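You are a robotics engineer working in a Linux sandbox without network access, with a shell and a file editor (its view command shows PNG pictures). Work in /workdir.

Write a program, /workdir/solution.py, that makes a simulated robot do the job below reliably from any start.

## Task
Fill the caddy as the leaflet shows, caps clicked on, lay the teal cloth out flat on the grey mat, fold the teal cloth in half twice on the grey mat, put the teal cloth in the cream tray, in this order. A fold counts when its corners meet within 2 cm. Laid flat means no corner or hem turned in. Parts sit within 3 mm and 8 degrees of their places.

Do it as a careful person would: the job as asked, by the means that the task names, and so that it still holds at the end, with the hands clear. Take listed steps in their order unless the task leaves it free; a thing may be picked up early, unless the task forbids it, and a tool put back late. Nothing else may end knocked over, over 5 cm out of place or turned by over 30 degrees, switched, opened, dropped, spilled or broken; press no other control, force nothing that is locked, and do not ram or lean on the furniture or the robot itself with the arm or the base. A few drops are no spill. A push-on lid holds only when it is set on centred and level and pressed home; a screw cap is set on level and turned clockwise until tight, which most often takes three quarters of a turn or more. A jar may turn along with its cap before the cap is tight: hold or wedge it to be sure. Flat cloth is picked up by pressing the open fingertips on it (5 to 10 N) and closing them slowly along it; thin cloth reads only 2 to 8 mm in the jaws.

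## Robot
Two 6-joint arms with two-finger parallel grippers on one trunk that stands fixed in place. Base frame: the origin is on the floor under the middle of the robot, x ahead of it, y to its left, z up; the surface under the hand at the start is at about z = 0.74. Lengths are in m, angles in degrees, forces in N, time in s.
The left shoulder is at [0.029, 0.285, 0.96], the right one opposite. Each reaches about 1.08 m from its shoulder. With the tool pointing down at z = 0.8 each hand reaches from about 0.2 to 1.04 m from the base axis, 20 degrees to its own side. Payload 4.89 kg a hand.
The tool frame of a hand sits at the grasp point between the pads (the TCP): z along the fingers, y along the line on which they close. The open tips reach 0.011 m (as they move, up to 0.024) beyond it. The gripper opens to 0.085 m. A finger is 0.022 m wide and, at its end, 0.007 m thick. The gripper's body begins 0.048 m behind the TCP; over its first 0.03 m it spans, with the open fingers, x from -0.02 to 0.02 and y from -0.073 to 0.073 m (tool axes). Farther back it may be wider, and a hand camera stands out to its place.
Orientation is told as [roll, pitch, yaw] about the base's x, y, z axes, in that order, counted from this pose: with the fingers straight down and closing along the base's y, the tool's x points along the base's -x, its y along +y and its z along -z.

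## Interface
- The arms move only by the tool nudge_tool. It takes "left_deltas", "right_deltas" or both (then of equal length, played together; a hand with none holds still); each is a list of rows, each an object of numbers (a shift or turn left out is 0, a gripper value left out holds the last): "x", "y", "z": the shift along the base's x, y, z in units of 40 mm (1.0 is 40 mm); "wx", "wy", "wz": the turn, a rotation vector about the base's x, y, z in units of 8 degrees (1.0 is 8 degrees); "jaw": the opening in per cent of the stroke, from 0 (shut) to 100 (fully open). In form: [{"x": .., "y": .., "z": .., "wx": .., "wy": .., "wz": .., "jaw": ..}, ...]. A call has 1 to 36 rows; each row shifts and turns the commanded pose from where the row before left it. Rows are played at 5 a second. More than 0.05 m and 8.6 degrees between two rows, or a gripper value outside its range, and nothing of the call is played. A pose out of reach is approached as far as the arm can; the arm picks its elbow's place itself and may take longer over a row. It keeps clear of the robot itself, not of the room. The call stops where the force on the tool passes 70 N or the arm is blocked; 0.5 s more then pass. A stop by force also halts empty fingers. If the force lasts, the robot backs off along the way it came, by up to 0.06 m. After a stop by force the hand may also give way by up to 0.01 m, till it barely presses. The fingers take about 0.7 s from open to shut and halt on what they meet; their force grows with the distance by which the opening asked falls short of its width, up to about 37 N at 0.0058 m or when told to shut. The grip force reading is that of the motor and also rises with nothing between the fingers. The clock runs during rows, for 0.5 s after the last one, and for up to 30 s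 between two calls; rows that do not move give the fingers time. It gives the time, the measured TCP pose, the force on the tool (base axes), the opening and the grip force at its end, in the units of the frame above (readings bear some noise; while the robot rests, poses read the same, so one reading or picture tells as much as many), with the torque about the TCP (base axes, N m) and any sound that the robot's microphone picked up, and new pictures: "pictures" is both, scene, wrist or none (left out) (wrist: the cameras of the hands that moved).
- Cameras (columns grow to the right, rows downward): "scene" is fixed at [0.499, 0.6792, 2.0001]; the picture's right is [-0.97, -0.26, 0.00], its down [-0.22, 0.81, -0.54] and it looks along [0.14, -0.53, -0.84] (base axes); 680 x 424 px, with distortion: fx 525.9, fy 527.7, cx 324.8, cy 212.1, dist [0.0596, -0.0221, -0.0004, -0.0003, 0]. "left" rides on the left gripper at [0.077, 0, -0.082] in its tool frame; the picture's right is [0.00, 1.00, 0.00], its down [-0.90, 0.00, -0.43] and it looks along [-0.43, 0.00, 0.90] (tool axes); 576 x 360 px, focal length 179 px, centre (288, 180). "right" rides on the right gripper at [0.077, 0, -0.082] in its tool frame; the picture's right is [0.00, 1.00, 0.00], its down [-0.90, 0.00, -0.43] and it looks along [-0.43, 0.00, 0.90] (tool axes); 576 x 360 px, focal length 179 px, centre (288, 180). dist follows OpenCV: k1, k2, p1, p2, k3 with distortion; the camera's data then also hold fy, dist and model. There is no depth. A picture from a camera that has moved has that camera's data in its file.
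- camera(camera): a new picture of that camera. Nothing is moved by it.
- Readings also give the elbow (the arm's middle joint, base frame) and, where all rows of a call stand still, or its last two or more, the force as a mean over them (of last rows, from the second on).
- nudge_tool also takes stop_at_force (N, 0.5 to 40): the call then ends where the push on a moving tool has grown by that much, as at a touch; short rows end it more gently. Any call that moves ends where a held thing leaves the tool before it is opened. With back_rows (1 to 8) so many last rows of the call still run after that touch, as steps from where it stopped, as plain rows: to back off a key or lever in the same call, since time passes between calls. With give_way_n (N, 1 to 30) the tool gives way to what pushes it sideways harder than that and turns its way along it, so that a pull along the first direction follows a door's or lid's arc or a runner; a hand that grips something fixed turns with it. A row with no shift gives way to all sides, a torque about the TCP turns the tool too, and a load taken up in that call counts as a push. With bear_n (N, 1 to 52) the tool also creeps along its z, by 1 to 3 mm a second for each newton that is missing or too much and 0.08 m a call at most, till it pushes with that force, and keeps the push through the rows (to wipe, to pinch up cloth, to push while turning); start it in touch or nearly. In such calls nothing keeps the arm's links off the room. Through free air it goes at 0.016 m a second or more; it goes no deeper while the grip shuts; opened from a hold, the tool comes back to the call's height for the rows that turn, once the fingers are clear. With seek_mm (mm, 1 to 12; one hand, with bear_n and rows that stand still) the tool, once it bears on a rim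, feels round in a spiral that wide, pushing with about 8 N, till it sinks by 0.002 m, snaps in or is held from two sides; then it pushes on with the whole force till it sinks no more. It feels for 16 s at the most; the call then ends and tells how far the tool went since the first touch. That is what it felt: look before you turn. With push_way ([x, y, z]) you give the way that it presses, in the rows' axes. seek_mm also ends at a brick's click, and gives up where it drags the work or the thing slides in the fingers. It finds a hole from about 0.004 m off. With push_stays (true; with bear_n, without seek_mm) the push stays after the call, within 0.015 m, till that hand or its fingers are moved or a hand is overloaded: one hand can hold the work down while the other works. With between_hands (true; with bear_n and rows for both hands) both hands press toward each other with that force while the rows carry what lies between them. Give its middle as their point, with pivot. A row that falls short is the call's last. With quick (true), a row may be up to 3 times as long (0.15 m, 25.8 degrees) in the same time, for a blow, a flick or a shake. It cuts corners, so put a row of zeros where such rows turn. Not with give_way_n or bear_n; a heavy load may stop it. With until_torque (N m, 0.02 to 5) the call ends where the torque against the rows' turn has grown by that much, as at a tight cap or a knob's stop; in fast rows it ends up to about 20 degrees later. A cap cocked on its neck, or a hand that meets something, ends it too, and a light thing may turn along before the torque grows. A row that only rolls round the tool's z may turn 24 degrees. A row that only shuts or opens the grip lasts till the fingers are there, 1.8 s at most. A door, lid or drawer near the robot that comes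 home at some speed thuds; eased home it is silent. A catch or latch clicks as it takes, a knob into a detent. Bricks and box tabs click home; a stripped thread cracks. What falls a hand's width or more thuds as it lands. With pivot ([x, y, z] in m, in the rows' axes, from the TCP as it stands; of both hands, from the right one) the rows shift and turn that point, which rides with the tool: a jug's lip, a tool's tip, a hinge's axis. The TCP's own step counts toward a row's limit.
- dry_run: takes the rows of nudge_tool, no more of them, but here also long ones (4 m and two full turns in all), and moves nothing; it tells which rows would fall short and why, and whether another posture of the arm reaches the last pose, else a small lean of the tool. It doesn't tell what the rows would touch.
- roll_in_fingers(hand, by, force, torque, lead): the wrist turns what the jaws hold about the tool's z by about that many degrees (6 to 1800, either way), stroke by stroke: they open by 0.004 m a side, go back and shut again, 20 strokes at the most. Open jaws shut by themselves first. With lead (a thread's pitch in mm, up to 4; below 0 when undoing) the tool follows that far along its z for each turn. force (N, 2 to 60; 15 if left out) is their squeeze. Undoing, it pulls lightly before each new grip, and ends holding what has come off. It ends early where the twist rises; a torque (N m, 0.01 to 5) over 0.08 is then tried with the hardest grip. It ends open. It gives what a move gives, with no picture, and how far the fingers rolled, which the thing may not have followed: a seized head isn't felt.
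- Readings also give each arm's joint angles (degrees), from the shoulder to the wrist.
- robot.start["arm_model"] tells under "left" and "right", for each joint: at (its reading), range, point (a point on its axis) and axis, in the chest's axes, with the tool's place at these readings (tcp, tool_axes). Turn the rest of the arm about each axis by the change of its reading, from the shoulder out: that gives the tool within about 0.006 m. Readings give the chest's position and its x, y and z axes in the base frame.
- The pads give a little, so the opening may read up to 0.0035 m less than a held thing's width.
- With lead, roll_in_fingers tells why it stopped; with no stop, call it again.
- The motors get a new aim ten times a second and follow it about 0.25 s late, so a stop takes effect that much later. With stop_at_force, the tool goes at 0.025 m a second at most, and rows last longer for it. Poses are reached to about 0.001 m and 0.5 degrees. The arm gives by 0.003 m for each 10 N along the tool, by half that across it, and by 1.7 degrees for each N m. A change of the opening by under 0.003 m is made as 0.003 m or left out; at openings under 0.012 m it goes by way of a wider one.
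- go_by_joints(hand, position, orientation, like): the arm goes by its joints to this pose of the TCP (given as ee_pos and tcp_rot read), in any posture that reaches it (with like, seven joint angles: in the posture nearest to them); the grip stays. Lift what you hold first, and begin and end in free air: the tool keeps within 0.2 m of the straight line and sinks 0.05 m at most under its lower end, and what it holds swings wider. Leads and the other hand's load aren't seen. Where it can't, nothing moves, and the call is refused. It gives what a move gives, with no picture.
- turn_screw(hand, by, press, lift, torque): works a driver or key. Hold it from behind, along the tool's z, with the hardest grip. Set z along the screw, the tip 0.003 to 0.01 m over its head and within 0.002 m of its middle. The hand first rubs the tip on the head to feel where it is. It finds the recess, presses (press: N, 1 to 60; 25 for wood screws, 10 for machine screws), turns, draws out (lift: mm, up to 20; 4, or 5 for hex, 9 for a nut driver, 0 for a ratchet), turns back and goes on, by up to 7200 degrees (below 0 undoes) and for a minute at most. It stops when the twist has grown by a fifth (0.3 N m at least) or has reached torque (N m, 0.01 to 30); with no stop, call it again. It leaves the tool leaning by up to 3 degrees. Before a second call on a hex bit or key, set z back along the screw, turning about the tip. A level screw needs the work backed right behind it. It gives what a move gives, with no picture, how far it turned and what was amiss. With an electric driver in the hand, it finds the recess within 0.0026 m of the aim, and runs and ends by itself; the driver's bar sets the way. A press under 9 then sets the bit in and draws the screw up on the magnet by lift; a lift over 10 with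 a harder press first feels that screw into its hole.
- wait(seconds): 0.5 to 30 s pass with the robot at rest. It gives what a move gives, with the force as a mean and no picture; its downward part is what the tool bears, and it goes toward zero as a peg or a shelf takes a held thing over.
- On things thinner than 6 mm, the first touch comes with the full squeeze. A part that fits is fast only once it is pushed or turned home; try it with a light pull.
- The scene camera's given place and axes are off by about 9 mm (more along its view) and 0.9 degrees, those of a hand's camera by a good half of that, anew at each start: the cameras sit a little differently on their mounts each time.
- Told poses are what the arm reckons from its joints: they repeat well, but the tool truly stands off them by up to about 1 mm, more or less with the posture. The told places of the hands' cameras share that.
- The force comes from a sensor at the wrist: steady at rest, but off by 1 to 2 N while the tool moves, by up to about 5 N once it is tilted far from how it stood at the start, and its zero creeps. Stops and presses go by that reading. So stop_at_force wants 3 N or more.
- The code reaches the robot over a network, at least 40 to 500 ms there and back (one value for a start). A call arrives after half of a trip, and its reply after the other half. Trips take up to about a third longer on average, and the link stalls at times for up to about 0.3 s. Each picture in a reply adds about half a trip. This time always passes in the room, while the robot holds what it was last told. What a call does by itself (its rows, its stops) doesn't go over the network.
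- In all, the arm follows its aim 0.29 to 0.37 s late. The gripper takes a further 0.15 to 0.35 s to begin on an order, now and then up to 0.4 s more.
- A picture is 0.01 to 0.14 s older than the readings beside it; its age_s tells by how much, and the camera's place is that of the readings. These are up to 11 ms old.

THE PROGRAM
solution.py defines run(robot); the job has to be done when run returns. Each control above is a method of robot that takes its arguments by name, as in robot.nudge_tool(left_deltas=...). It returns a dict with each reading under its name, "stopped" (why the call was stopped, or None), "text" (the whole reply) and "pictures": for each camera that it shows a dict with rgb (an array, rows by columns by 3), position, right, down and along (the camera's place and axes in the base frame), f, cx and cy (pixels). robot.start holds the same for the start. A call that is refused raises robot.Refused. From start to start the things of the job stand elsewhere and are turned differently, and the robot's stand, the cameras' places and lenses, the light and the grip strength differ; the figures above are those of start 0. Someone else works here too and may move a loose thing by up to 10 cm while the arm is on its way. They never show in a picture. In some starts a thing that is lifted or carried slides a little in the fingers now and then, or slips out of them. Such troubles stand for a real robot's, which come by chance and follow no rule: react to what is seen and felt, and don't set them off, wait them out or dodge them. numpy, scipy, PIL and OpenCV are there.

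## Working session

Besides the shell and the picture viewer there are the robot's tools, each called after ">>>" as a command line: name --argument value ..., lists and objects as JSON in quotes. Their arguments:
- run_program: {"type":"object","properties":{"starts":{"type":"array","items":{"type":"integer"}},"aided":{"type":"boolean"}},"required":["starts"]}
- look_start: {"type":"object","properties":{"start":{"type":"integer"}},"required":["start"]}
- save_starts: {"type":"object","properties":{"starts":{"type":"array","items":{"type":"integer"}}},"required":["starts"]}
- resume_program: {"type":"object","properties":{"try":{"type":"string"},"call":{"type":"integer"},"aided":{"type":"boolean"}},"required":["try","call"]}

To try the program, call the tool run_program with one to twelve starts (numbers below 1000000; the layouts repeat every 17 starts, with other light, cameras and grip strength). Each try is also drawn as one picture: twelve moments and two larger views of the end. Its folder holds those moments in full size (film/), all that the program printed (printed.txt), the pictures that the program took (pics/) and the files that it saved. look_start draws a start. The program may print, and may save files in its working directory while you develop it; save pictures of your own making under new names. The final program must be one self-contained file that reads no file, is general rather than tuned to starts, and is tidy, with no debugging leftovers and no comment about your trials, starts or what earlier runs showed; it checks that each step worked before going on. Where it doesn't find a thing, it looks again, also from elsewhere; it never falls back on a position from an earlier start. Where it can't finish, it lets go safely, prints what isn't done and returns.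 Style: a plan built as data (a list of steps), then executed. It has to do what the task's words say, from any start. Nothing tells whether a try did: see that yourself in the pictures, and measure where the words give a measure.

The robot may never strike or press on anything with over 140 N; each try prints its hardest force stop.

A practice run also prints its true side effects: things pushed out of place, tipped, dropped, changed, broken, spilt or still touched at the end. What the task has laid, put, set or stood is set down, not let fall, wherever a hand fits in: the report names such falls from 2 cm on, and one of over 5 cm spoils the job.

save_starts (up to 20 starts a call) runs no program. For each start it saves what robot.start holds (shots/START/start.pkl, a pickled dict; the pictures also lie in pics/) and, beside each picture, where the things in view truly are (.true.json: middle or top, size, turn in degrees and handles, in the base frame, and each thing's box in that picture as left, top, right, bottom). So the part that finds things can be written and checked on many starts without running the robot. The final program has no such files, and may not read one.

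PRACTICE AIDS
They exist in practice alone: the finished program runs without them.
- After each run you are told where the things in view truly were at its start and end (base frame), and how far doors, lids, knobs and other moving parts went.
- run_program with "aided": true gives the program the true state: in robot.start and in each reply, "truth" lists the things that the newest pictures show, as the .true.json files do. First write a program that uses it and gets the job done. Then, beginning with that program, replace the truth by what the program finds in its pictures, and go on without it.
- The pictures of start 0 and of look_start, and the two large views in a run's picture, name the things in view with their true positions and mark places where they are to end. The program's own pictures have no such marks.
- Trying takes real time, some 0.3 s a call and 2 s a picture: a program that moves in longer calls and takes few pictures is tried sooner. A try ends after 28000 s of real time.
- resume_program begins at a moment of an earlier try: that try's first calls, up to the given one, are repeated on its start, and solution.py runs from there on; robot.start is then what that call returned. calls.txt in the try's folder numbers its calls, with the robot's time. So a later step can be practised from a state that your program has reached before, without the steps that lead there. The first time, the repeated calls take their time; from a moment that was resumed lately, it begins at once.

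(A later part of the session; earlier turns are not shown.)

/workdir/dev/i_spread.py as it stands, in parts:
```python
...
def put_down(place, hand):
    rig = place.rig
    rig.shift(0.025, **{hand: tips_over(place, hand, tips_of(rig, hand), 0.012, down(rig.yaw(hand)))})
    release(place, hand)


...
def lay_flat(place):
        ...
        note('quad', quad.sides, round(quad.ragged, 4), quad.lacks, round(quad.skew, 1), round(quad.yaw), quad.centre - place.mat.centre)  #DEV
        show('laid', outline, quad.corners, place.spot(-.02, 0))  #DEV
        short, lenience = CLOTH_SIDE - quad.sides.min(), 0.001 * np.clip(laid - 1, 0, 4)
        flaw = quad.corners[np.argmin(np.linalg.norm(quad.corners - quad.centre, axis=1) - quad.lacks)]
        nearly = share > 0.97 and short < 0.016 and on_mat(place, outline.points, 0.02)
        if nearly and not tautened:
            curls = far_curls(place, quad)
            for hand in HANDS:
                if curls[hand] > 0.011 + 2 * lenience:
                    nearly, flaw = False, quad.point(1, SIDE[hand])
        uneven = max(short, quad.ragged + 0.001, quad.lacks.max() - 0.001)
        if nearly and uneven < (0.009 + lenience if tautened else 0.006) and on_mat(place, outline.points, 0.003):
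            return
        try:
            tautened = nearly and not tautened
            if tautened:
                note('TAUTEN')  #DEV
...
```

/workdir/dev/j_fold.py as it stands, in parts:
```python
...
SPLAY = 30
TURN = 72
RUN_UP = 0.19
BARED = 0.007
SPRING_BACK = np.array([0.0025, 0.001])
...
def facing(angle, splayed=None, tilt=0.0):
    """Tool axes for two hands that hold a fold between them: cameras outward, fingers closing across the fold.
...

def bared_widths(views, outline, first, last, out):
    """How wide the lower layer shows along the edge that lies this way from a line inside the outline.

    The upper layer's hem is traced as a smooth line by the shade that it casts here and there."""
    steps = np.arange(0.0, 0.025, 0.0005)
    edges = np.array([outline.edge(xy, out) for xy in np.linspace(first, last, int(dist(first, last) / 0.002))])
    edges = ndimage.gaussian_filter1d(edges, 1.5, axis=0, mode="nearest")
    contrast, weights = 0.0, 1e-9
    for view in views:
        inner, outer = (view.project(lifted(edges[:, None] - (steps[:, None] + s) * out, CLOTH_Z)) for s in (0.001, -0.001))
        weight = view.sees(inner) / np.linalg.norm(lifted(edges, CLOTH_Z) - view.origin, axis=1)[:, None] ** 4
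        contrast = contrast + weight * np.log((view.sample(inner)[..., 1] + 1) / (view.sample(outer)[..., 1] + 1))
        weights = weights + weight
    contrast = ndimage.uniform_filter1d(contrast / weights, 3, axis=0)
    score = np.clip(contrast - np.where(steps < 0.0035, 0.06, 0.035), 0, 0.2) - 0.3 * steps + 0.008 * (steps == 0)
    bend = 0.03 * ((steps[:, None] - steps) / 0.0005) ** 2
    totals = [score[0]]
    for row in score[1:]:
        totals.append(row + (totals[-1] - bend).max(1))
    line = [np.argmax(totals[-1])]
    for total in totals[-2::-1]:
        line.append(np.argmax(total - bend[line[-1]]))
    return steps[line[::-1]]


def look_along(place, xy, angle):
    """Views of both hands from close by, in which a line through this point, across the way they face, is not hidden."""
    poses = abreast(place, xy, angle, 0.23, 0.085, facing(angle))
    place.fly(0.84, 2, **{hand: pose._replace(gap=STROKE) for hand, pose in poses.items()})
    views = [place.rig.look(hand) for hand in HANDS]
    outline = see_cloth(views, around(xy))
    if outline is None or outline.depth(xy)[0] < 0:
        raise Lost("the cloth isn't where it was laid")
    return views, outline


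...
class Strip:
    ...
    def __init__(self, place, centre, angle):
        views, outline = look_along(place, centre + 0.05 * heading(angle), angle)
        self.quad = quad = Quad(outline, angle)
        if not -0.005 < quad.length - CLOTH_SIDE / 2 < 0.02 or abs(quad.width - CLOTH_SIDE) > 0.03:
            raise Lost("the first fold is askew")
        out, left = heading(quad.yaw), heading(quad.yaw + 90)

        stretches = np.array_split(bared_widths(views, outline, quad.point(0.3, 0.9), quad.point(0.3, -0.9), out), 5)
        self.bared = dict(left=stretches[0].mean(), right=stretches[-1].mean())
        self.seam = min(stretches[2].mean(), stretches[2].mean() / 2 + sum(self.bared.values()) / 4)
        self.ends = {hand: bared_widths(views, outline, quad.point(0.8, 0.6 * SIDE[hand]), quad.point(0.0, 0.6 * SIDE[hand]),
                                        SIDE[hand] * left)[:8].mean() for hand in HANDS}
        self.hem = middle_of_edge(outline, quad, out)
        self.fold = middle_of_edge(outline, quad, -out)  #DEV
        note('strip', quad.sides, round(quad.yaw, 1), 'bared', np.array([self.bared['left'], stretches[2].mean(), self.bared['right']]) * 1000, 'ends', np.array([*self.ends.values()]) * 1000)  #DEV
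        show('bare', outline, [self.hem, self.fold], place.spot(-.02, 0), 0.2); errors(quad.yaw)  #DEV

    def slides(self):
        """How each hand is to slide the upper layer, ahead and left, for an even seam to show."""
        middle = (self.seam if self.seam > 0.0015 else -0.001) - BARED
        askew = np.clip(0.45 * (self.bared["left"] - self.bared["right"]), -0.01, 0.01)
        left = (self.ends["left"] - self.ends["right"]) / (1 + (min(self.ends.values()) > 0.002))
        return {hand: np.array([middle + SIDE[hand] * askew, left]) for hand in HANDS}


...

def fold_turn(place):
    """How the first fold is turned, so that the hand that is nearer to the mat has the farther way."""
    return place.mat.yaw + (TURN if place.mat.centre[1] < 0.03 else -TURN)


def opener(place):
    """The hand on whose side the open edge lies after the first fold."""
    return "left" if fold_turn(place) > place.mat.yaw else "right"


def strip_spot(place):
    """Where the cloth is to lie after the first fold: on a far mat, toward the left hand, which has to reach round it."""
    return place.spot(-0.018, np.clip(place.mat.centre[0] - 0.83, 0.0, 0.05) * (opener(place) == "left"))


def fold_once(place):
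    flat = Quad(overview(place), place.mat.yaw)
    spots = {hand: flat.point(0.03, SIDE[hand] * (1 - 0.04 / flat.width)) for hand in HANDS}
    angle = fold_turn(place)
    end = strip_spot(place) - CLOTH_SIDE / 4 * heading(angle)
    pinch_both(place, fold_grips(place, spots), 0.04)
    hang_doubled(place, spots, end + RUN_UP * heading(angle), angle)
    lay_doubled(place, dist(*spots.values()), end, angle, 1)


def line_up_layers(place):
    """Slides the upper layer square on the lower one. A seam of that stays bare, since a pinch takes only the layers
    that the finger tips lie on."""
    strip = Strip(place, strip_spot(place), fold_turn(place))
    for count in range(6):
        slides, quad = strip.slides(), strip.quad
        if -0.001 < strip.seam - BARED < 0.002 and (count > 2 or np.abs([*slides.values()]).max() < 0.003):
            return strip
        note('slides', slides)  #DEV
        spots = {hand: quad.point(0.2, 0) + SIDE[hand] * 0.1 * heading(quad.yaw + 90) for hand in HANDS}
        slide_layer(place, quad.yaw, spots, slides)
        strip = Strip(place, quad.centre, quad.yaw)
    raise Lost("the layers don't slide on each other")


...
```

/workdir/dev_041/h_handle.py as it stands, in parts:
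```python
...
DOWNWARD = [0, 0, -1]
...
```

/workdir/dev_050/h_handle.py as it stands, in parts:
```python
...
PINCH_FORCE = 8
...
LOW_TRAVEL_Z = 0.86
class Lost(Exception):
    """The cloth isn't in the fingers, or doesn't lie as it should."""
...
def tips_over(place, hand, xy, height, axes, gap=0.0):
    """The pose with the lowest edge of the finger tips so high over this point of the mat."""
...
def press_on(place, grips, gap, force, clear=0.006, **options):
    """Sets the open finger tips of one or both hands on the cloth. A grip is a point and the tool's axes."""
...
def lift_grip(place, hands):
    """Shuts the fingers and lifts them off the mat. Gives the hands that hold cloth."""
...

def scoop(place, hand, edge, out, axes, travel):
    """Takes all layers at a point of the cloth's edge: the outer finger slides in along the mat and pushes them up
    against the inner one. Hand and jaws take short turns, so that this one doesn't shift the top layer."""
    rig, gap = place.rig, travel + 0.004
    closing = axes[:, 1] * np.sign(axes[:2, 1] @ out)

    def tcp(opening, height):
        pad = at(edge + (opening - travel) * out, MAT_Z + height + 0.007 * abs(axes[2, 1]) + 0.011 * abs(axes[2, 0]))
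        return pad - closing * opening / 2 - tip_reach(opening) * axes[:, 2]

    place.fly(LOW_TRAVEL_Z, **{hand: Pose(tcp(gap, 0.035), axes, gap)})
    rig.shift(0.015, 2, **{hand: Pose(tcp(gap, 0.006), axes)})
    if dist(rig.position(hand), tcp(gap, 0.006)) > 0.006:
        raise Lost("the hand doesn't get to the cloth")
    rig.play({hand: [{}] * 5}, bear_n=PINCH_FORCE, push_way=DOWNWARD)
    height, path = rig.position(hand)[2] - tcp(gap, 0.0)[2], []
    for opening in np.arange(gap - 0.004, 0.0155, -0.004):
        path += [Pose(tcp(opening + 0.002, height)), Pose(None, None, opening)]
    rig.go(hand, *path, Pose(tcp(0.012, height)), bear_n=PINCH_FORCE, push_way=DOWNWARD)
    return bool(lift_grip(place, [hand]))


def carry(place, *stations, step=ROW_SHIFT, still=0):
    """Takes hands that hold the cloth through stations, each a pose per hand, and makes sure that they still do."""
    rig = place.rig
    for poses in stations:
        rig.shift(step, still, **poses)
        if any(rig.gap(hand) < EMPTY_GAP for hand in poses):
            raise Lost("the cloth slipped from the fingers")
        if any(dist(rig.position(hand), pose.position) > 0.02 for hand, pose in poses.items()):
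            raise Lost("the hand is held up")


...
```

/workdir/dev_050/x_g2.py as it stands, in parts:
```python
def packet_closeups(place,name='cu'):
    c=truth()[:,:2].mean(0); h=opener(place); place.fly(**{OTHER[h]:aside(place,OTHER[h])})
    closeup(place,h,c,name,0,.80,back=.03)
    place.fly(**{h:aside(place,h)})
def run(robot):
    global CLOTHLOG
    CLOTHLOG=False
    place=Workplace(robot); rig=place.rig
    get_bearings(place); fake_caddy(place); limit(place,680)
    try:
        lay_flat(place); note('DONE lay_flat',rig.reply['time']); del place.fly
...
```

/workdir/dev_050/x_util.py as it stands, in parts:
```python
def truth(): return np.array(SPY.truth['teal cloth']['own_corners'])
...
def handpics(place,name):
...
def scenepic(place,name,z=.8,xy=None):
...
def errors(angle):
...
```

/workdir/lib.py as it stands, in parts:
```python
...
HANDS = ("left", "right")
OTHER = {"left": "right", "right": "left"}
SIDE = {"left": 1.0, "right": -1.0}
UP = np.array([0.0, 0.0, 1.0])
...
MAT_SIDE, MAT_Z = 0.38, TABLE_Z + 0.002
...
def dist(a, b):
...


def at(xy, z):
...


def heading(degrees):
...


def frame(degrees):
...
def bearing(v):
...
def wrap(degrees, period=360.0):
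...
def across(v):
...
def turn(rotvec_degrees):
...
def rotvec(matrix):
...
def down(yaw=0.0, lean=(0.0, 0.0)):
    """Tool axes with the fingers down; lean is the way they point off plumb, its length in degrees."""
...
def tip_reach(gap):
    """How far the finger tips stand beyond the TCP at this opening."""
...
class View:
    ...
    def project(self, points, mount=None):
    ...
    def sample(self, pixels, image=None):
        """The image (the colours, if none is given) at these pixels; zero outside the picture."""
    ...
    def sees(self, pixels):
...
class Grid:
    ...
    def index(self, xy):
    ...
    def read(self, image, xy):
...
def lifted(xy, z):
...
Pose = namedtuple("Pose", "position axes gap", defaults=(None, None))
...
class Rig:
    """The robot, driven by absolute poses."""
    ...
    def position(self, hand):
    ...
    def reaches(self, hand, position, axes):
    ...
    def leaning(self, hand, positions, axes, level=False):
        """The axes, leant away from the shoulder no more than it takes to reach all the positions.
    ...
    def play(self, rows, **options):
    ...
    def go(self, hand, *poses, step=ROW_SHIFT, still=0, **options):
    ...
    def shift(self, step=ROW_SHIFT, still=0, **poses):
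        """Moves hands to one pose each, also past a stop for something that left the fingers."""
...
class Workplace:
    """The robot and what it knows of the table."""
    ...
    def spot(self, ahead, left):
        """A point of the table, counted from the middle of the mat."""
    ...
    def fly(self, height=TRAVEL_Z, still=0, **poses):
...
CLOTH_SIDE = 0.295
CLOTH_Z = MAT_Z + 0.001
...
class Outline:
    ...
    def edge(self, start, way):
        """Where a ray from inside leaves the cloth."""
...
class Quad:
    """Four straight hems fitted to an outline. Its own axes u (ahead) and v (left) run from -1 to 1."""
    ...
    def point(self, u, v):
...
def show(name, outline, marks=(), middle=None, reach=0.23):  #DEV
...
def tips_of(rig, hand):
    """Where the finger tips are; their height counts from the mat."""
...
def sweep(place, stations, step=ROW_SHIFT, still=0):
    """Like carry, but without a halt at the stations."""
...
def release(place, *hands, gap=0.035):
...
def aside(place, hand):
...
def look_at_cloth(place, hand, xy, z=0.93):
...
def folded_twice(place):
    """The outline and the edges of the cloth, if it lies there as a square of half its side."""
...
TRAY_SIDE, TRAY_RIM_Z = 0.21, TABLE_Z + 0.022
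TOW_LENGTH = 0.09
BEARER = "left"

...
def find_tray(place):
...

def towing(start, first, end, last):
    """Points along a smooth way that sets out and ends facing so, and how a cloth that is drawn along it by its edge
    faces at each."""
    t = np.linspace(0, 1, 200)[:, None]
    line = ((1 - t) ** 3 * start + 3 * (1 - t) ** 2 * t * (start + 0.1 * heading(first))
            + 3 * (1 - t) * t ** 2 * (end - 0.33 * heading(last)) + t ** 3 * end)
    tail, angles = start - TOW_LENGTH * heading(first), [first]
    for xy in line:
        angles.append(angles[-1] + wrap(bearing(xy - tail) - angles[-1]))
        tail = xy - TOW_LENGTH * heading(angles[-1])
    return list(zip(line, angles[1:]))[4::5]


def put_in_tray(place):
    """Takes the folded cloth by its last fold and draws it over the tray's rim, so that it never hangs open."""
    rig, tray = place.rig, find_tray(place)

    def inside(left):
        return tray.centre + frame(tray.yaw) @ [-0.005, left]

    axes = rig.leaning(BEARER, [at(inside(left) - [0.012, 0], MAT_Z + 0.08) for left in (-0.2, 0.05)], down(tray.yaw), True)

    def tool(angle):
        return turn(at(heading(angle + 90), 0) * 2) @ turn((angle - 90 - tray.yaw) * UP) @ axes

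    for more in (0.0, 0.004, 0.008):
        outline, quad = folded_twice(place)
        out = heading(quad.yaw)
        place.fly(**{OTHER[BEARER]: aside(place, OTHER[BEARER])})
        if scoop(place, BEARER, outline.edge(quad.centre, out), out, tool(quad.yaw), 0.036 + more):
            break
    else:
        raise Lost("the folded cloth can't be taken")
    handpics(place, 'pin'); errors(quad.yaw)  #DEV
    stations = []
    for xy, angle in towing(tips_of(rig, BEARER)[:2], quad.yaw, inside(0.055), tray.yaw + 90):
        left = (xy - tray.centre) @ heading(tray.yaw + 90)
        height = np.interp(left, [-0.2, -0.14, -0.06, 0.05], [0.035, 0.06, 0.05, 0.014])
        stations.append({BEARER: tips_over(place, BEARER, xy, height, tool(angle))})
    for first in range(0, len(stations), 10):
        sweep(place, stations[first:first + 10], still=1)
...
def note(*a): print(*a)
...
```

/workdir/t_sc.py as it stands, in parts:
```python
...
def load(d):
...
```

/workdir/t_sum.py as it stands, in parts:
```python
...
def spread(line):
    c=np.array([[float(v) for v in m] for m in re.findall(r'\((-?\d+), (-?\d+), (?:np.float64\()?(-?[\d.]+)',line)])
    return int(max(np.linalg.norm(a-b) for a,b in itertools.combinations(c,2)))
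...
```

```bash
cd /workdir && cat t_sum.py; for r in 049 050 055; do for d in runs/${r}_start*; do grep -h -A2 -E "^# [0-9]+ (quad|intray)" $d/log.txt | grep -B1 -A1 -E "TRUE (fold2|tray)" | grep -vE "^--" | sed -e 's/np.float64//g' -e 's/^# [0-9]* //' | awk -v d=$(basename $d) '/^quad|^intray/{q=$0} /^ERR/{if(q!=p) print d,substr(q,1,95),$0; p=q}' ; done; done | sed -e 's/_start/:/' -e 's/[(),]//g' -e 's/0\.\([0-9][0-9][0-9]\)[0-9]/\1/g' | awk 'NR%1==0' | cut -c1-190
```

```text
import re,glob,sys,numpy as np,itertools
def spread(line):
    c=np.array([[float(v) for v in m] for m in re.findall(r'\((-?\d+), (-?\d+), (?:np.float64\()?(-?[\d.]+)',line)])
    return int(max(np.linalg.norm(a-b) for a,b in itertools.combinations(c,2)))
for f in sorted(glob.glob(f'/workdir/runs/{sys.argv[1]}_*/log.txt')):
    out=[]; last=''; t0=0
    for l in open(f):
        if not l.startswith('# '): continue
        w=l.split(); k=w[2]
        if k=='DONE': out.append(f"[{w[3].replace('lay_','').replace('fold_','').replace('put_in_','')} #{w[1]} {float(w[4])-t0:.0f}s]"); t0=float(w[4])
        elif k=='TRUE':
            last=w[3]
            if last=='laid': out.append(w[5])
            if last=='heap': out.append('H')
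            if last=='hem': out.append('h')
            if last=='trail': out.append('t')
            if last=='bare': out.append('b')
        elif k=='TAUTEN': out.append('T')
        elif k in('LOST','END','FAILED','SLIP'): out.append('!'+w[1]+' '+' '.join(w[3:])[:34]+'!')
        elif k=='ERR' and last in('fold2','tray'): out.append(f'{last[0]}{spread(l)}')
    print(f.split('start')[1][:-8],' '.join(out))
049:71 quad [150 0.159  162 140] 006 [001 004 017 007] 1.6 1 [-020 -003] ERR [6 -8 1.0 -2 7 13.0 -2 12 1.0 -2 -10 1.0]
049:71 quad [149 158 162 140] 006 [001 003 017 008] 1.5 1 [-020 -003] ERR [6 -8 1.0 -2 7 13.0 -2 12 1.0 -2 -10 1.0]
049:71 intray [149 154 163 150] 0.005 [0.1   0.092] ERR [0 -4 3.0 8 -1 16.0 -1 10 3.0 -7 -6 3.0]
049:73 quad [151 139 156 146] 001 [007 004 001 012] 1.6 -1 [-018 -002 ERR [-5 3 1.0 -3 0 3.0 10 -9 1.0 -1 5 1.0]
049:73 quad [151 0.139  157 0.146 ] 001 [0.008  0.005  0.001  012] 1.8 -1 [-018 -002 ERR [-5 3 1.0 -3 0 3.0 10 -9 1.0 -1 5 1.0]
049:73 intray [148 0.168  0.15   155] 0.003 [0.084  102] ERR [-9 1 5.0 11 3 7.0 4 -9 3.0 -7 4 4.0]
049:75 quad [161 147 157 140] 002 [018 003 0.005  004] 2.5 0 [-0.014   011] ERR [9 14 1.0 -2 -7 8.0 -4 -11 7.0 -2 4 1.0]
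049:75 quad [161 148 0.157  140] 002 [018 003 004 004] 2.4 0 [-013  011] ERR [9 14 1.0 -2 -7 8.0 -4 -11 7.0 -2 4 1.0]
049:75 intray [142 149 142 162] 002 [0.076 0.089] ERR [6 10 3.0 7 -5 9.0 -6 -8 13.0 -7 4 3.0]
049:76 quad [155 149 156 144] 001 [005 006 002 003] 0.0 2 [-018 -004] ERR [-4 -1 9.0 9 -2 1.0 0 2 1.0 -4 1 4.0]
049:76 quad [154 150 0.157  143] 003 [004 006 002 003] 0.1 3 [-018 -0.004 ] ERR [-4 -1 9.0 9 -2 1.0 0 2 1.0 -4 1 4.0]
049:76 intray [145 153 149 149] 001 [0.08 0.08] ERR [-2 -1 12.0 5 -3 3.0 0 1 4.0 -4 1 7.0]
049:77 quad [160 159 157 140] 002 [007 014 003 004] 1.4 -1 [-016  004 ERR [7 1 1.0 -1 3 2.0 -5 -11 4.0 -2 6 7.0]
049:77 quad [158 159 158 140] 001 [007 014 003 004] 1.3 -1 [-016  004 ERR [7 1 1.0 -1 3 2.0 -5 -11 4.0 -2 6 7.0]
049:77 intray [144 152 161 153] 001 [0.089  081] ERR [4 0 3.0 -2 2 4.0 -2 -9 7.0 0 6 10.0]
049:78 quad [206 237 155 123] 047 [-001  076  0.011   004] 24.6 -20 [-034   ERR [-16 5 1.0 -8 90 1.0 27 -44 8.0 -3 -51 4.0]
049:79 quad [154 153 157 141] 001 [007 005 006 011] 1.1 2 [-017 -0.004 ] ERR [-2 7 2.0 1 -4 5.0 6 -3 1.0 -4 1 1.0]
049:79 quad [155 153 156 141] 001 [007 005 006 011] 1.1 1 [-017 -003] ERR [-2 7 2.0 1 -4 5.0 6 -3 1.0 -4 1 1.0]
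049:79 intray [146 156 151 146] 0.004 [077 0.081 ] ERR [-7 5 4.0 13 -3 9.0 2 -2 3.0 -9 0 3.0]
049:80 quad [150 120 157 152] 002 [ 016 -0.002   007  005] 7.1 6 [-013 -0.0 ERR [6 3 1.0 -3 2 13.0 -3 -1 11.0 1 -4 3.0]
049:81 quad [159 170 152 139] 002 [0.01   0.004  025 0.002 ] 7.7 4 [-0.018 -0.003] ERR [-6 -17 19.0 0 -11 21.0 -4 13 5.0 9 14 4.0]
049:81 quad [159 170 151 140] 002 [010 003 024 003] 7.4 3 [-018 -0.003 ] ERR [-6 -17 19.0 0 -11 21.0 -4 13 5.0 9 14 4.0]
049:81 intray [146 151 0.171  152] 002 [0.101 0.089] ERR [7 -6 21.0 -2 -14 24.0 -2 11 13.0 -2 10 7.0]
049:82 quad [157 140 154 146] 001 [014 0.001  003 005] 3.7 2 [-015  005] ERR [-4 -6 6.0 -3 4 8.0 10 8 1.0 -3 -7 5.0]
049:82 quad [158 140 153 147] 001 [014 000 003 005] 4.0 2 [-015  005] ERR [-4 -6 6.0 -3 4 8.0 10 8 1.0 -3 -7 5.0]
049:82 intray [148 153 129 170] 004 [0.077 0.102] ERR [-9 -3 10.0 8 -1 10.0 7 6 3.0 -7 -1 8.0]
055:100 quad [151 152 159 143] 001 [002 006 007 008] 0.5 0 [-015 -007] ERR [-3 3 8.0 -5 2 3.0 -2 -7 1.0 10 3 1.0]
055:100 quad [152 153 158 143] 002 [002 006 007 007] 0.8 0 [-0.016  -007] ERR [-3 3 8.0 -5 2 3.0 -2 -7 1.0 10 3 1.0]
055:100 intray [138 147 157 0.165 ] 003 [081 083] ERR [18 -11 12.0 -10 6 7.0 -9 -2 4.0 1 7 3.0]
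055:101 quad [160 164 151 149] 001 [008 004 018 011] 3.2 0 [-017  003] ERR [1 -3 19.0 5 -4 1.0 0 -4 2.0 -5 12 1.0]
055:101 quad [160 165 150 148] 002 [0.008  005 017 011] 2.9 0 [-017  003] ERR [1 -3 19.0 5 -4 1.0 0 -4 2.0 -5 12 1.0]
055:101 intray [0.145  153 159 142] 002 [081 079] ERR [8 -4 22.0 0 -1 3.0 -3 -2 4.0 -4 7 3.0]
055:102 quad [150 156 159 143] 002 [007 002 012 009] 3.8 4 [-014  000] ERR [-1 6 1.0 -1 1 5.0 7 -3 1.0 -4 -5 2.0]
055:102 quad [151 0.157  159 143] 002 [0.008  003 012 0.009 ] 3.8 4 [-014  000] ERR [-1 6 1.0 -1 1 5.0 7 -3 1.0 -4 -5 2.0]
055:102 intray [153 0.164  0.155  147] 002 [084 090] ERR [-5 3 3.0 8 3 12.0 5 -1 3.0 -8 -5 3.0]
055:104 quad [157 153 156 143] 002 [003 006 004 0.008 ] 1.7 -4 [-019 -004 ERR [7 2 1.0 0 3 9.0 -4 -6 10.0 -4 1 1.0]
055:104 quad [158 152 156 143] 002 [003 006 003 007] 1.9 -4 [-019 -004 ERR [7 2 1.0 0 3 9.0 -4 -6 10.0 -4 1 1.0]
055:104 intray [144 149 158 153] 001 [082 084] ERR [6 2 3.0 1 4 11.0 -4 -6 12.0 -3 0 4.0]
055:96 quad [157 162 156 150] 002 [009 005 017 0.009 ] 2.6 0 [-020  004] ERR [-5 -8 2.0 -5 8 1.0 2 5 7.0 8 -5 1.0]
055:96 quad [157 162 156 149] 003 [009 005 0.018  008] 2.8 -1 [-020  004 ERR [-5 -8 2.0 -5 8 1.0 2 5 7.0 8 -5 1.0]
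055:96 intray [147 159 162 0.148 ] 0.002 [087 081] ERR [-11 -8 4.0 -6 5 3.0 18 9 8.0 -1 -6 3.0]
055:97 quad [142 150 161 152] 001 [009 002 006 011] 2.3 1 [-016 -003] ERR [-2 3 17.0 -4 -3 15.0 -1 -2 3.0 7 1 1.0]
055:97 quad [142 0.15   160 151] 001 [008 002 004 011] 3.1 0 [-015 -003] ERR [-2 3 17.0 -4 -3 15.0 -1 -2 3.0 7 1 1.0]
055:97 intray [149 143 155 154] 001 [078 080] ERR [11 0 18.0 -3 -1 19.0 -4 -1 7.0 -4 2 5.0]
055:98 quad [155 159 155 143] 002 [003 009 012 007] 1.7 2 [-0.017  -001] ERR [-1 -2 3.0 0 4 14.0 -3 1 12.0 5 -4 1.0]
055:98 quad [155 157 0.157  0.145 ] 003 [004 0.008  013 008] 2.6 2 [-017 -001] ERR [-1 -2 3.0 0 4 14.0 -3 1 12.0 5 -4 1.0]
055:98 intray [0.145  151 157 150] 001 [0.083 0.081] ERR [-2 -2 5.0 1 5 15.0 -3 1 12.0 4 -4 3.0]
```

```bash
cd /workdir && cp -r dev dev_055 && python3 - <<'E'
import re
def sub(f,a,b,n=1):
    s=open(f).read(); assert s.count(a)>=1,(f,a); 
    if n==1: assert s.count(a)==1,(f,a,s.count(a))
    open(f,'w').write(s.replace(a,b))
def between(f,a,b,new):
    s=open(f).read(); i=s.index(a); j=s.index(b,i); open(f,'w').write(s[:i]+new+s[j:])
J='dev/j_fold.py'
between(J,'def bared_widths','def look_along','''def bared_widths(views, outline, first, last, out, most):
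    """How wide the lower layer shows at the start, the middle and the end of the edge that lies this way from a line
    inside the outline. The upper layer's hem is the nearly straight line that casts the most shade."""
    steps, along = np.arange(0.0, most, 0.0005), np.linspace(0, 1, int(dist(first, last) / 0.002))
    edges = np.array([outline.edge(first + share * (last - first), out) for share in along])
    edges = ndimage.gaussian_filter1d(edges, 1.5, axis=0, mode="nearest")
    contrast, weights = 0.0, 1e-9
    for view in views:
        inner, outer = (view.project(lifted(edges[:, None] - (steps[:, None] + s) * out, CLOTH_Z)) for s in (0.001, -0.001))
        weight = view.sees(inner) / np.linalg.norm(lifted(edges, CLOTH_Z) - view.origin, axis=1)[:, None] ** 4
        contrast = contrast + weight * np.log((view.sample(inner)[..., 1] + 1) / (view.sample(outer)[..., 1] + 1))
        weights = weights + weight
    contrast = ndimage.uniform_filter1d(contrast / weights, 3, axis=0)
    shade = np.clip(contrast - np.where(steps < 0.0035, 0.05, 0.02), 0, 0.12) - 0.3 * steps + 0.008 * (steps == 0)
    start, end, sag = (values.ravel() for values in np.meshgrid(steps, steps, np.linspace(-0.004, 0.004, 5)))
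    lines = np.outer(start, 1 - along) + np.outer(end, along) + np.outer(sag, 4 * along * (1 - along))
    cells = np.clip(np.round(lines / 0.0005).astype(int), 0, len(steps) - 1)
    best = np.argmax(shade[np.arange(len(along)), cells].mean(1) - 0.6 * np.abs(start - end) - 1.5 * np.abs(sag))
    return lines[best, [0, len(along) // 2, -1]]


''')
between(J,'        stretches = np.array_split','        self.hem = middle_of_edge','''        first, middle, last = bared_widths(views, outline, quad.point(0.3, 0.9), quad.point(0.3, -0.9), out, 0.04)
        self.seam, self.askew = min(middle, middle / 2 + (first + last) / 4), first - last
        self.ends = {hand: bared_widths(views, outline, quad.point(0.8, 0.6 * SIDE[hand]), quad.point(0.0, 0.6 * SIDE[hand]),
                                        SIDE[hand] * left, 0.025)[:2] @ [0.7, 0.3] for hand in HANDS}
''')
sub(J,"np.array([self.bared['left'], stretches[2].mean(), self.bared['right']])","np.array([first, middle, last])")
sub(J,'np.clip(0.45 * (self.bared["left"] - self.bared["right"]), -0.01, 0.01)','np.clip(0.38 * self.askew, -0.01, 0.01)')
sub(J,'if not -0.005 < quad.length - CLOTH_SIDE / 2 < 0.02 or','if not -0.008 < quad.length - CLOTH_SIDE / 2 < 0.02 or')
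sub(J,'''    rig = place.rig
    press_on(place, {hand: (xy, facing(angle)[hand]) for hand, xy in spots.items()}, 0.06, 7)
''','''    rig, axes = place.rig, facing(angle)
    lean = tips_over(place, "right", spots["right"], 0.0, axes["right"]).axes @ axes["right"].T
    press_on(place, {hand: (xy, lean @ axes[hand]) for hand, xy in spots.items()}, 0.06, 7)
''')
between(J,'def fold_turn','def fold_once','''def strip_spot(place):
    """Where the cloth is to lie after the first fold: on a far mat, toward the left hand, which has to reach round it."""
    return place.spot(-0.018, np.clip(place.mat.centre[0] - 0.83, 0.0, 0.05))


''')
sub(J,'fold_turn(place)','place.mat.yaw + TURN',2)
sub(J,'opener(place)','OPENER')
sub(J,'TURN = 72\n','TURN = 72\nOPENER = "left"\n')
sub(J,'''        if -0.001 < strip.seam - BARED < 0.002 and (count > 2 or np.abs([*slides.values()]).max() < 0.003):
''','''        lenience = 0.0005 * max(count - 1, 0)
        if -0.001 < strip.seam - BARED < 0.002 + lenience and np.abs([*slides.values()]).max() < 0.003 + 2 * lenience:
''')
sub(J,'for count in range(6):','for count in range(7):')
sub('dev/i_spread.py','curls[hand] > 0.011 + 2 * lenience','curls[hand] > 0.009 + 2 * lenience')
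H='dev/h_handle.py'
between(H,'def scoop','def carry','''def scoop(place, hand, edge, out, level, travel):
    """Takes all layers at a point of the cloth's edge: the outer finger, tilted down onto the mat, slides in and pushes
    them up against the inner one. Hand and jaws take short turns, so that this one doesn't shift the top layer."""
    rig, gap = place.rig, travel + 0.004

    def pose(opening, height):
        axes = turn(at(across(out), 0) * np.degrees(np.arcsin(0.003 / (opening + 0.007)))) @ level
        closing = axes[:, 1] * np.sign(axes[:2, 1] @ out)
        pad = at(edge + (opening - travel) * out, MAT_Z + height + 0.007 * abs(axes[2, 1]) + 0.011 * abs(axes[2, 0]))
        return Pose(pad - closing * opening / 2 - tip_reach(opening) * axes[:, 2], axes)

    place.fly(LOW_TRAVEL_Z, **{hand: pose(gap, 0.035)._replace(gap=gap)})
    rig.shift(0.015, 2, **{hand: pose(gap, 0.006)})
    if dist(rig.position(hand), pose(gap, 0.006).position) > 0.006:
        raise Lost("the hand doesn't get to the cloth")
    rig.play({hand: [{}] * 5}, bear_n=PINCH_FORCE, push_way=DOWNWARD)
    height, path = rig.position(hand)[2] - pose(gap, 0.0).position[2], []
    for opening in np.arange(gap - 0.004, 0.0155, -0.004):
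        path += [pose(opening + 0.002, height), Pose(None, None, opening)]
    rig.go(hand, *path, pose(0.012, height), bear_n=PINCH_FORCE, push_way=DOWNWARD)
    return bool(lift_grip(place, [hand]))


''')
E
grep -n "tr=" -r queue*.txt 2>/dev/null | head; for d in runs/05[6-9]_* runs/06*; do echo $d $(grep -h VARIANT $d/log.txt | cut -d' ' -f4-) ; grep -h LAY $d/log.txt | cut -d' ' -f4-; done
```

```text
runs/056_start100 s=100,tilt=2
mat   10   3  1 |  -2  -7  1 |  -5   2  3 |  -3   3  8 s16
pin    9   3  1 |  -3  -7  1 |  -7   2  3 |   0   2  9 s16
tow    7   3  1 |  -6  -6  1 |  -8   4  3 |   7  -2  9 s17
tray   4   6  3 |  -7  -3  4 |  -8   5  6 |  12  -7 12 s24
runs/057_start100 s=100,drop=3
mat   10   3  1 |  -2  -7  1 |  -5   2  3 |  -3   3  8 s16
pin    9   4  1 |  -5  -7  1 |  -8   2  3 |   4   1 10 s17
tow    2   3  1 |  -5  -7  1 |  -6   3  4 |   9   1 10 s18
tray  -2   5  4 |  -4  -7  3 |  -5   2  7 |  11  -1 11 s18
runs/058_start100 s=100,drop=4.5
mat   10   3  1 |  -2  -7  1 |  -5   2  3 |  -3   3  8 s16
pin    9   3  1 |  -4  -7  1 |  -7   2  3 |   1   2  8 s16
tow    6   5  1 |  -6  -6  1 |  -9   4  3 |   9  -3  8 s20
tray   7   5  3 |  -7  -4  3 |  -8   4  5 |   8  -5 11 s19
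runs/059_start100 s=100,drop=3,tr=28
mat   10   3  1 |  -2  -7  1 |  -5   2  3 |  -3   3  8 s16
pin   10   3  1 |  -3  -8  1 |  -7   1  3 |  -1   3 10 s17
tow    9   3  1 |  -4  -7  1 |  -8   3  3 |   3   2 10 s16
tray   8   3  3 |  -6  -5  3 |  -8   2  5 |   5   0 11 s17
runs/060_start100 s=100,drop=3,tr=22
mat   10   3  1 |  -2  -7  1 |  -5   2  3 |  -3   3  8 s16
pin    9   3  1 |  -3  -7  1 |  -7   2  3 |   0   2  9 s16
tow    8   3  1 |  -4  -6  1 |  -7   2  3 |   3   2  9 s16
tray   8   3  3 |  -6  -4  3 |  -7   3  5 |   6  -1 11 s16
runs/061_start100 s=100,drop=3,tr=28,back=4
mat   10   3  1 |  -2  -7  1 |  -5   2  3 |  -3   3  8 s16
pin   15   2  1 |  -4  -7  1 |  -7   2  2 |  -3   3  9 s22
tow   12   1  1 |  -6  -6  1 |  -9   4  2 |   4   1  9 s21
tray  10   3  3 |  -8  -5  3 |  -9   4  5 |   7  -3 11 s19
runs/062_start96 s=96,drop=3,tr=28
mat   -6   7  1 |   9  -4  1 |  -4  -9  2 |   1   6  7 s18
pin   -8   5  1 |   4  -8  1 |  -9 -11  2 |  12  14  5 s33
tow   -9   6  1 |   3  -7  1 |  -8 -12  2 |  14  13  3 s33
tray -10   5  3 |   2  -8  3 |  -8 -11  3 |  15  13  7 s34
runs/063_start96 s=96,drop=3,tr=22
mat   -6   7  1 |   9  -4  1 |  -4  -9  2 |   1   6  7 s18
pin   -7   7  1 |   7  -5  1 |  -6  -9  2 |   6   7  7 s21
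tow   -8   7  1 |   5  -5  1 |  -7 -11  2 |  10   9  6 s26
tray -10   6  3 |   3  -6  3 |  -8 -10  4 |  15  10  7 s31
runs/064_start96 s=96,drop=3,tr=24,v=0.65
mat   -6   7  1 |   9  -4  1 |  -4  -9  2 |   1   6  7 s18
pin   -3   8  1 |   4  -7  1 |  -6  -8  2 |   4   7  7 s19
tow   -2   9  1 |   2  -8  1 |  -6  -7  2 |   6   6  6 s18
tray  -1  10  3 |   3 -10  3 |  -4  -9  4 |   3   9  7 s20
runs/065_start96 s=96,drop=3,tr=24,v=0.35
mat   -6   7  1 |   9  -4  1 |  -4  -9  2 |   1   6  7 s18
pin   -4   7  1 |   6  -7  1 |  -5  -8  2 |   4   8  9 s20
tow   -6   7  1 |   4  -8  1 |  -6  -9  2 |   9   9  6 s24
tray  -9   6  3 |   3  -8  3 |  -8 -10  3 |  14  12  7 s32
runs/066_start100 s=100,drop=3,tr=24,v=0.65
mat   10   3  1 |  -2  -7  1 |  -5   2  3 |  -3   3  8 s16
pin    9   4  1 |  -4  -5  1 |  -7   4  3 |   2  -2  9 s16
tow    7   5  1 |  -5  -5  1 |  -9   4  3 |   7  -4  8 s18
tray   9   5  3 |  -7  -3  3 |  -8   4  5 |   7  -6 10 s19
```

```bash
cd /workdir && python3 - <<'E'
def between(f,a,b,new):
    s=open(f).read(); i=s.index(a); j=s.index(b,i) if b else len(s); open(f,'w').write(s[:i]+new+s[j:])
K='dev/k_tray.py'
between(K,'TOW_LENGTH = 0.09','BEARER =','TOW_LENGTH, TOW_ASKEW = 0.09, 22\n')
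between(K,'def towing',None,'''def towing(start, first, end, last):
    """Points along a smooth way by which a cloth is drawn by the left part of its edge, and how it faces at each."""
    t = np.linspace(0, 1, 200)[:, None]
    line = ((1 - t) ** 3 * start + 3 * (1 - t) ** 2 * t * (start + 0.1 * heading(first + TOW_ASKEW))
            + 3 * (1 - t) * t ** 2 * (end - 0.3 * heading(last + TOW_ASKEW + 5)) + t ** 3 * end)
    tail, angles = start - TOW_LENGTH * heading(first + TOW_ASKEW), [first]
    for xy in line:
        angles.append(angles[-1] + wrap(bearing(xy - tail) - TOW_ASKEW - angles[-1]))
        tail = xy - TOW_LENGTH * heading(angles[-1] + TOW_ASKEW)
    return list(zip(line, angles[1:]))[4::5]


def put_in_tray(place):
    """Takes the folded cloth by its last fold, where all four layers end, and draws it over the tray's rim, so that it
    never hangs open."""
    rig, tray = place.rig, find_tray(place)

    def inside(ahead, left):
        return tray.centre + frame(tray.yaw) @ [ahead, left]

    axes = rig.leaning(BEARER, [at(inside(-0.015, left), MAT_Z + 0.08) for left in (-0.18, -0.08)], down(tray.yaw), True)

    def tool(angle):
        return turn((angle - 90 - tray.yaw) * UP) @ axes

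    for more in (0.0, 0.005, 0.01):
        outline, quad = folded_twice(place)
        out = heading(quad.yaw)
        place.fly(**{OTHER[BEARER]: aside(place, OTHER[BEARER])})
        if scoop(place, BEARER, outline.edge(quad.point(0, 0.65), out), out, tool(quad.yaw), 0.024 + more):
            break
    else:
        raise Lost("the folded cloth can't be taken")
    handpics(place, 'pin'); errors(quad.yaw)  #DEV
    stations = []
    for xy, angle in towing(tips_of(rig, BEARER)[:2], quad.yaw, inside(-0.042, 0.064), tray.yaw + 90):
        left = (xy - tray.centre) @ heading(tray.yaw + 90)
        height = np.interp(left, [-0.2, -0.14, -0.05, 0.06], [0.035, 0.06, 0.055, 0.014])
        stations.append({BEARER: tips_over(place, BEARER, xy, height, tool(angle))})
    for first in range(0, len(stations), 10):
        sweep(place, stations[first:first + 10], still=1)
        scenepic(place, 'tow', xy=tray.centre); errors(bearing(rig.position(BEARER)[:2] - truth()[:, :2].mean(0))); note('TOW')  #DEV
    release(place, BEARER, gap=0.04)

    outline = look_at_cloth(place, BEARER, tray.centre - [0.06, 0], 0.97)
    quad = Quad(outline, tray.yaw)
    note('intray', quad.sides, round(quad.ragged, 4), np.abs((outline.points - tray.centre) @ frame(tray.yaw)).max(0), 'at', (quad.centre - tray.centre) @ frame(tray.yaw), round(quad.yaw - tray.yaw))  #DEV
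    show('tray', outline); errors(tray.yaw + 90); place.tray = tray  #DEV
    if np.abs((outline.points - tray.centre) @ frame(tray.yaw)).max() > TRAY_SIDE / 2 + 0.01:
        raise Lost("the cloth doesn't lie within the tray")
    if np.abs(quad.sides - CLOTH_SIDE / 2).max() > 0.03:
        raise Lost("the cloth has come unfolded")


''')
E
cat > t_tow.py <<'E'
import pickle,numpy as np
from lib import *
class R: start=pickle.load(open('runs/050_start86/log.pkl','rb'))[2]
place=Workplace(R); rig=place.rig
L={0:(.783,-.035,.931,.306,-5),1:(.883,-.085,1.049,.277,-12),2:(.833,.065,.995,.40,-8),3:(.833,-.035,1.031,.293,1),4:(.733,.015,.863,.361,1),9:(.783,.065,.999,.407,-26),10:(.733,.065,.98,.382,-15),11:(.783,-.035,.943,.332,10),15:(.683,.065,.846,.427,4),16:(.483,.015,.646,.337,-17)}
for k,(mx,my,tx,ty,yaw) in L.items():
    c=np.array([tx,ty]); inside=lambda a,l:c+frame(yaw)@[a,l]
    start=np.array([mx+np.clip(.87-mx,0,.04)+.005,my+.048])
    axes=rig.leaning('left',[at(inside(-.015,l),MAT_Z+.08) for l in(-.18,-.08)],down(yaw),True)
    way=towing(start,0,inside(-.042,.064),yaw+90); out=[]
    for xy,a in way[3::4]:
        loc=(xy-c)@frame(yaw); ax=turn((a-90-yaw)*UP)@axes; p=tips_over(place,'left',xy,np.interp(loc[1],[-0.2,-0.14,-0.05,0.06],[0.035,0.06,0.055,0.014]),ax)
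        out.append(f"({loc[0]*1000:.0f},{loc[1]*1000:.0f},{a-yaw:.0f},+{np.linalg.norm(rotvec(p.axes@ax.T)):.0f}{'' if rig.reaches('left',p.position,p.axes) else '!'})")
    print(k,'lean %.0f'%np.degrees(np.arccos(-axes[2,2])),' '.join(out))
E
./mk.sh dev/x_util.py dev/x_g2.py; python3 t_tow.py
```

```text
0 lean nan (-52,-287,5,+0) (-27,-272,7,+0) (-5,-253,10,+5) (13,-231,15,+10) (25,-202,24,+10) (30,-168,35,+10) (27,-125,48,+5) (15,-73,63,+0) (-7,-10,76,+0) (-42,64,86,+0)
1 lean 20 (-68,-324,12,+10) (-43,-304,14,+20) (-20,-280,17,+30!) (-0,-252,22,+40!) (15,-218,29,+30!) (23,-179,39,+25) (23,-131,51,+10) (13,-76,63,+5) (-8,-11,75,+0) (-42,64,86,+0)
2 lean 5 (-54,-286,8,+0) (-30,-270,9,+0) (-8,-251,12,+10) (10,-229,17,+15) (23,-201,24,+15) (29,-166,35,+15) (27,-124,48,+10) (15,-72,62,+5) (-7,-10,75,+0) (-42,64,86,+0)
3 lean 30 (-133,-267,-1,+0) (-101,-254,-1,+0) (-69,-239,1,+15) (-40,-219,4,+10) (-16,-194,11,+10) (2,-162,20,+10) (10,-121,33,+5) (7,-71,49,+0) (-10,-10,66,+0) (-42,64,81,+0)
4 lean 0 (-64,-285,-1,+0) (-37,-272,1,+0) (-14,-254,5,+0) (6,-232,11,+0) (20,-204,20,+0) (27,-169,32,+0) (25,-126,46,+0) (14,-73,61,+0) (-8,-10,74,+0) (-42,64,85,+0)
9 lean 0 (-6,-318,26,+0) (12,-295,27,+0) (26,-271,30,+0) (37,-243,35,+0) (43,-211,42,+0) (42,-173,51,+5) (35,-128,61,+5) (19,-74,72,+5) (-6,-11,81,+5) (-42,64,89,+5)
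10 lean 0 (-101,-295,14,+0) (-74,-276,14,+0) (-47,-256,15,+0) (-23,-231,17,+0) (-3,-203,23,+0) (10,-167,31,+0) (15,-124,42,+5) (9,-73,56,+5) (-9,-10,71,+0) (-42,64,83,+0)
11 lean 10 (-139,-287,-9,+0) (-106,-275,-7,+0) (-74,-259,-3,+0) (-43,-237,3,+5) (-18,-208,11,+5) (0,-172,22,+5) (9,-128,35,+0) (7,-74,51,+0) (-10,-11,67,+0) (-42,64,82,+0)
15 lean 0 (-111,-295,-3,+0) (-81,-281,-2,+0) (-52,-263,2,+0) (-26,-240,8,+0) (-5,-210,16,+0) (10,-173,27,+0) (15,-128,40,+0) (9,-75,55,+0) (-9,-11,70,+0) (-42,64,83,+0)
16 lean 0 (-11,-279,17,+0) (8,-261,18,+0) (25,-242,20,+0) (37,-220,25,+0) (43,-194,33,+0) (43,-161,43,+0) (35,-121,56,+0) (19,-71,69,+0) (-6,-10,80,+0) (-42,64,88,+0)/workdir/t_tow.py:14: RuntimeWarning: invalid value encountered in arccos
  print(k,'lean %.0f'%np.degrees(np.arccos(-axes[2,2])),' '.join(out))
```

```bash
cd /workdir && python3 - <<'E'
def sub(f,a,b):
    s=open(f).read(); assert s.count(a)==1,(f,a,s.count(a)); open(f,'w').write(s.replace(a,b))
K='dev/k_tray.py'
sub(K,'def towing(start, first, end, last):','def towing(start, first, end, last, shoulder):')
sub(K,'''    tail, angles =''','''    line = shoulder + (line - shoulder) * np.minimum(1, TOW_REACH / np.linalg.norm(line - shoulder, axis=1))[:, None]
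    tail, angles =''')
sub(K,'TOW_LENGTH, TOW_ASKEW = 0.09, 22','TOW_LENGTH, TOW_ASKEW, TOW_REACH = 0.09, 22, 1.0')
sub(K,'''    for xy, angle in towing(tips_of(rig, BEARER)[:2], quad.yaw, inside(-0.042, 0.064), tray.yaw + 90):
''','''    shoulder = rig.models[BEARER].points[0, :2]
    for xy, angle in towing(tips_of(rig, BEARER)[:2], quad.yaw, inside(-0.042, 0.064), tray.yaw + 90, shoulder):
''')
E
sed -i 's/yaw+90); out/yaw+90,rig.models["left"].points[0,:2]); out/' t_tow.py; ./mk.sh dev/x_util.py dev/x_g2.py; python3 t_tow.py 2>/dev/null;  python3 -c "
import pickle
from lib import *
class R: start=pickle.load(open('runs/050_start86/log.pkl','rb'))[2]
print(Rig(R).models['left'].points[:2])"
```

```text
0 lean nan (-52,-287,5,+0) (-27,-272,7,+0) (-5,-253,10,+5) (13,-231,15,+10) (25,-202,24,+10) (30,-168,35,+10) (27,-125,48,+5) (15,-73,63,+0) (-7,-10,76,+0) (-42,64,86,+0)
1 lean 20 (-68,-324,12,+10) (-43,-304,14,+20) (-20,-280,17,+30!) (-14,-249,28,+15) (-8,-215,37,+10) (-3,-176,45,+10) (1,-130,52,+5) (3,-76,58,+5) (-8,-11,69,+0) (-42,64,83,+0)
2 lean 5 (-54,-286,8,+0) (-30,-270,9,+0) (-8,-251,12,+10) (10,-229,17,+15) (23,-201,24,+15) (29,-166,35,+15) (27,-124,48,+10) (15,-72,62,+5) (-7,-10,75,+0) (-42,64,86,+0)
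3 lean 30 (-133,-267,-1,+0) (-101,-254,-1,+0) (-69,-239,1,+15) (-40,-219,4,+10) (-26,-190,15,+10) (-15,-157,26,+0) (-4,-118,35,+0) (7,-71,43,+0) (-10,-10,63,+0) (-42,64,80,+0)
4 lean 0 (-64,-285,-1,+0) (-37,-272,1,+0) (-14,-254,5,+0) (6,-232,11,+0) (20,-204,20,+0) (27,-169,32,+0) (25,-126,46,+0) (14,-73,61,+0) (-8,-10,74,+0) (-42,64,85,+0)
9 lean 0 (-6,-318,26,+0) (12,-295,27,+0) (26,-271,30,+0) (37,-243,35,+0) (43,-211,42,+0) (42,-173,51,+5) (35,-128,61,+5) (19,-74,72,+5) (-6,-11,81,+5) (-42,64,89,+5)
10 lean 0 (-101,-295,14,+0) (-74,-276,14,+0) (-47,-256,15,+0) (-23,-231,17,+0) (-3,-203,23,+0) (10,-167,31,+0) (15,-124,42,+5) (9,-73,56,+5) (-9,-10,71,+0) (-42,64,83,+0)
11 lean 10 (-139,-287,-9,+0) (-106,-275,-7,+0) (-74,-259,-3,+0) (-43,-237,3,+5) (-18,-208,11,+5) (0,-172,22,+5) (9,-128,35,+0) (7,-74,51,+0) (-10,-11,67,+0) (-42,64,82,+0)
15 lean 0 (-111,-295,-3,+0) (-81,-281,-2,+0) (-52,-263,2,+0) (-26,-240,8,+0) (-5,-210,16,+0) (10,-173,27,+0) (15,-128,40,+0) (9,-75,55,+0) (-9,-11,70,+0) (-42,64,83,+0)
16 lean 0 (-11,-279,17,+0) (8,-261,18,+0) (25,-242,20,+0) (37,-220,25,+0) (43,-194,33,+0) (43,-161,43,+0) (35,-121,56,+0) (19,-71,69,+0) (-6,-10,80,+0) (-42,64,88,+0)
[[0.06   0.42   0.96  ]
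 [0.0122 0.2905 0.96  ]]
```

```bash
cd /workdir && python3 -c "
import pickle
from lib import *
for r in ('050_start86','055_start103'):
  s=pickle.load(open('runs/'+r+'/log.pkl','rb'))[2]
  m=s['arm_model']['left']; print(s['chest position'],s['chest axes'],s['left_elbow'],s['left_ee_pos'])
  for k in m: print(k,m[k])
"
```

```text
[0.0, 0.0, 0.96] [[1.0, 0.0, 0.0], [0.0, 1.0, 0.0], [0.0, 0.0, 1.0]] [0.1392, 0.383, 1.376] [0.552, 0.0957, 1.071]
at [20.25, 11.83, 0.0, 87.4, 99.21, 89.99, 20.25]
range [[-170.0, 170.0], [-95.0, 112.0], [0.0, 0.0], [2.0, 164.0], [-66.0, 273.0], [-170.0, 170.0], [-175.0, 175.0]]
point [[0.06, 0.42, 0.0], [0.0122, 0.2905, 0.0], [0.0122, 0.2905, 0.0], [0.1393, 0.3833, 0.416], [0.5023, 0.2494, 0.3531], [0.4584, 0.1302, 0.3531], [0.5522, 0.0956, 0.2531]]
axis [[0.0, 0.0, -1.0], [0.3461, 0.9382, 0.0], [0.0, 0.0, 0.0], [0.3461, 0.9382, 0.0], [-0.3461, -0.9382, 0.0], [0.9382, -0.3461, -0.0003], [0.0003, 0.0, 1.0]]
slides [False, False, False, False, False, False, False]
tcp [0.5521, 0.0956, 0.111]
tool_axes [[-1.0, -0.0001, 0.0003], [-0.0001, 1.0, 0.0], [-0.0003, 0.0, -1.0]]
[0.0, 0.0001, 0.9599] [[1.0, 0.0, 0.0], [0.0, 1.0, 0.0], [0.0, 0.0, 1.0]] [0.1688, 0.391, 1.3698] [0.5997, 0.1769, 0.983]
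at [11.17, 15.31, 0.0, 96.37, 111.68, 89.99, 11.18]
range [[-170.0, 170.0], [-95.0, 112.0], [0.0, 0.0], [2.0, 164.0], [-66.0, 273.0], [-170.0, 170.0], [-175.0, 175.0]]
point [[0.06, 0.42, 0.0], [0.0333, 0.2846, 0.0], [0.0333, 0.2846, 0.0], [0.1687, 0.3914, 0.4099], [0.5261, 0.3209, 0.2651], [0.5015, 0.1963, 0.2651], [0.5996, 0.1769, 0.1651]]
axis [[0.0, 0.0, -1.0], [0.1936, 0.9811, 0.0], [0.0, 0.0, 0.0], [0.1936, 0.9811, 0.0], [-0.1936, -0.9811, 0.0], [0.9811, -0.1937, 0.0], [0.0, 0.0002, 1.0]]
slides [False, False, False, False, False, False, False]
tcp [0.5996, 0.1769, 0.0231]
tool_axes [[-1.0, -0.0003, 0.0], [-0.0003, 1.0, -0.0002], [0.0, -0.0002, -1.0]]
```

```bash
cd /workdir && sed -i 's/0.09, 22, 1.0$/0.09, 22, 0.99/' dev/k_tray.py && cat > solution.py <<'E'
import time
def run(robot):
    t=time.time()
    for _ in range(2): robot.wait(seconds=10)
    print(time.strftime('%H:%M:%S',time.gmtime(t)),round(time.time()-t))
E
nproc
```

```text
2
```

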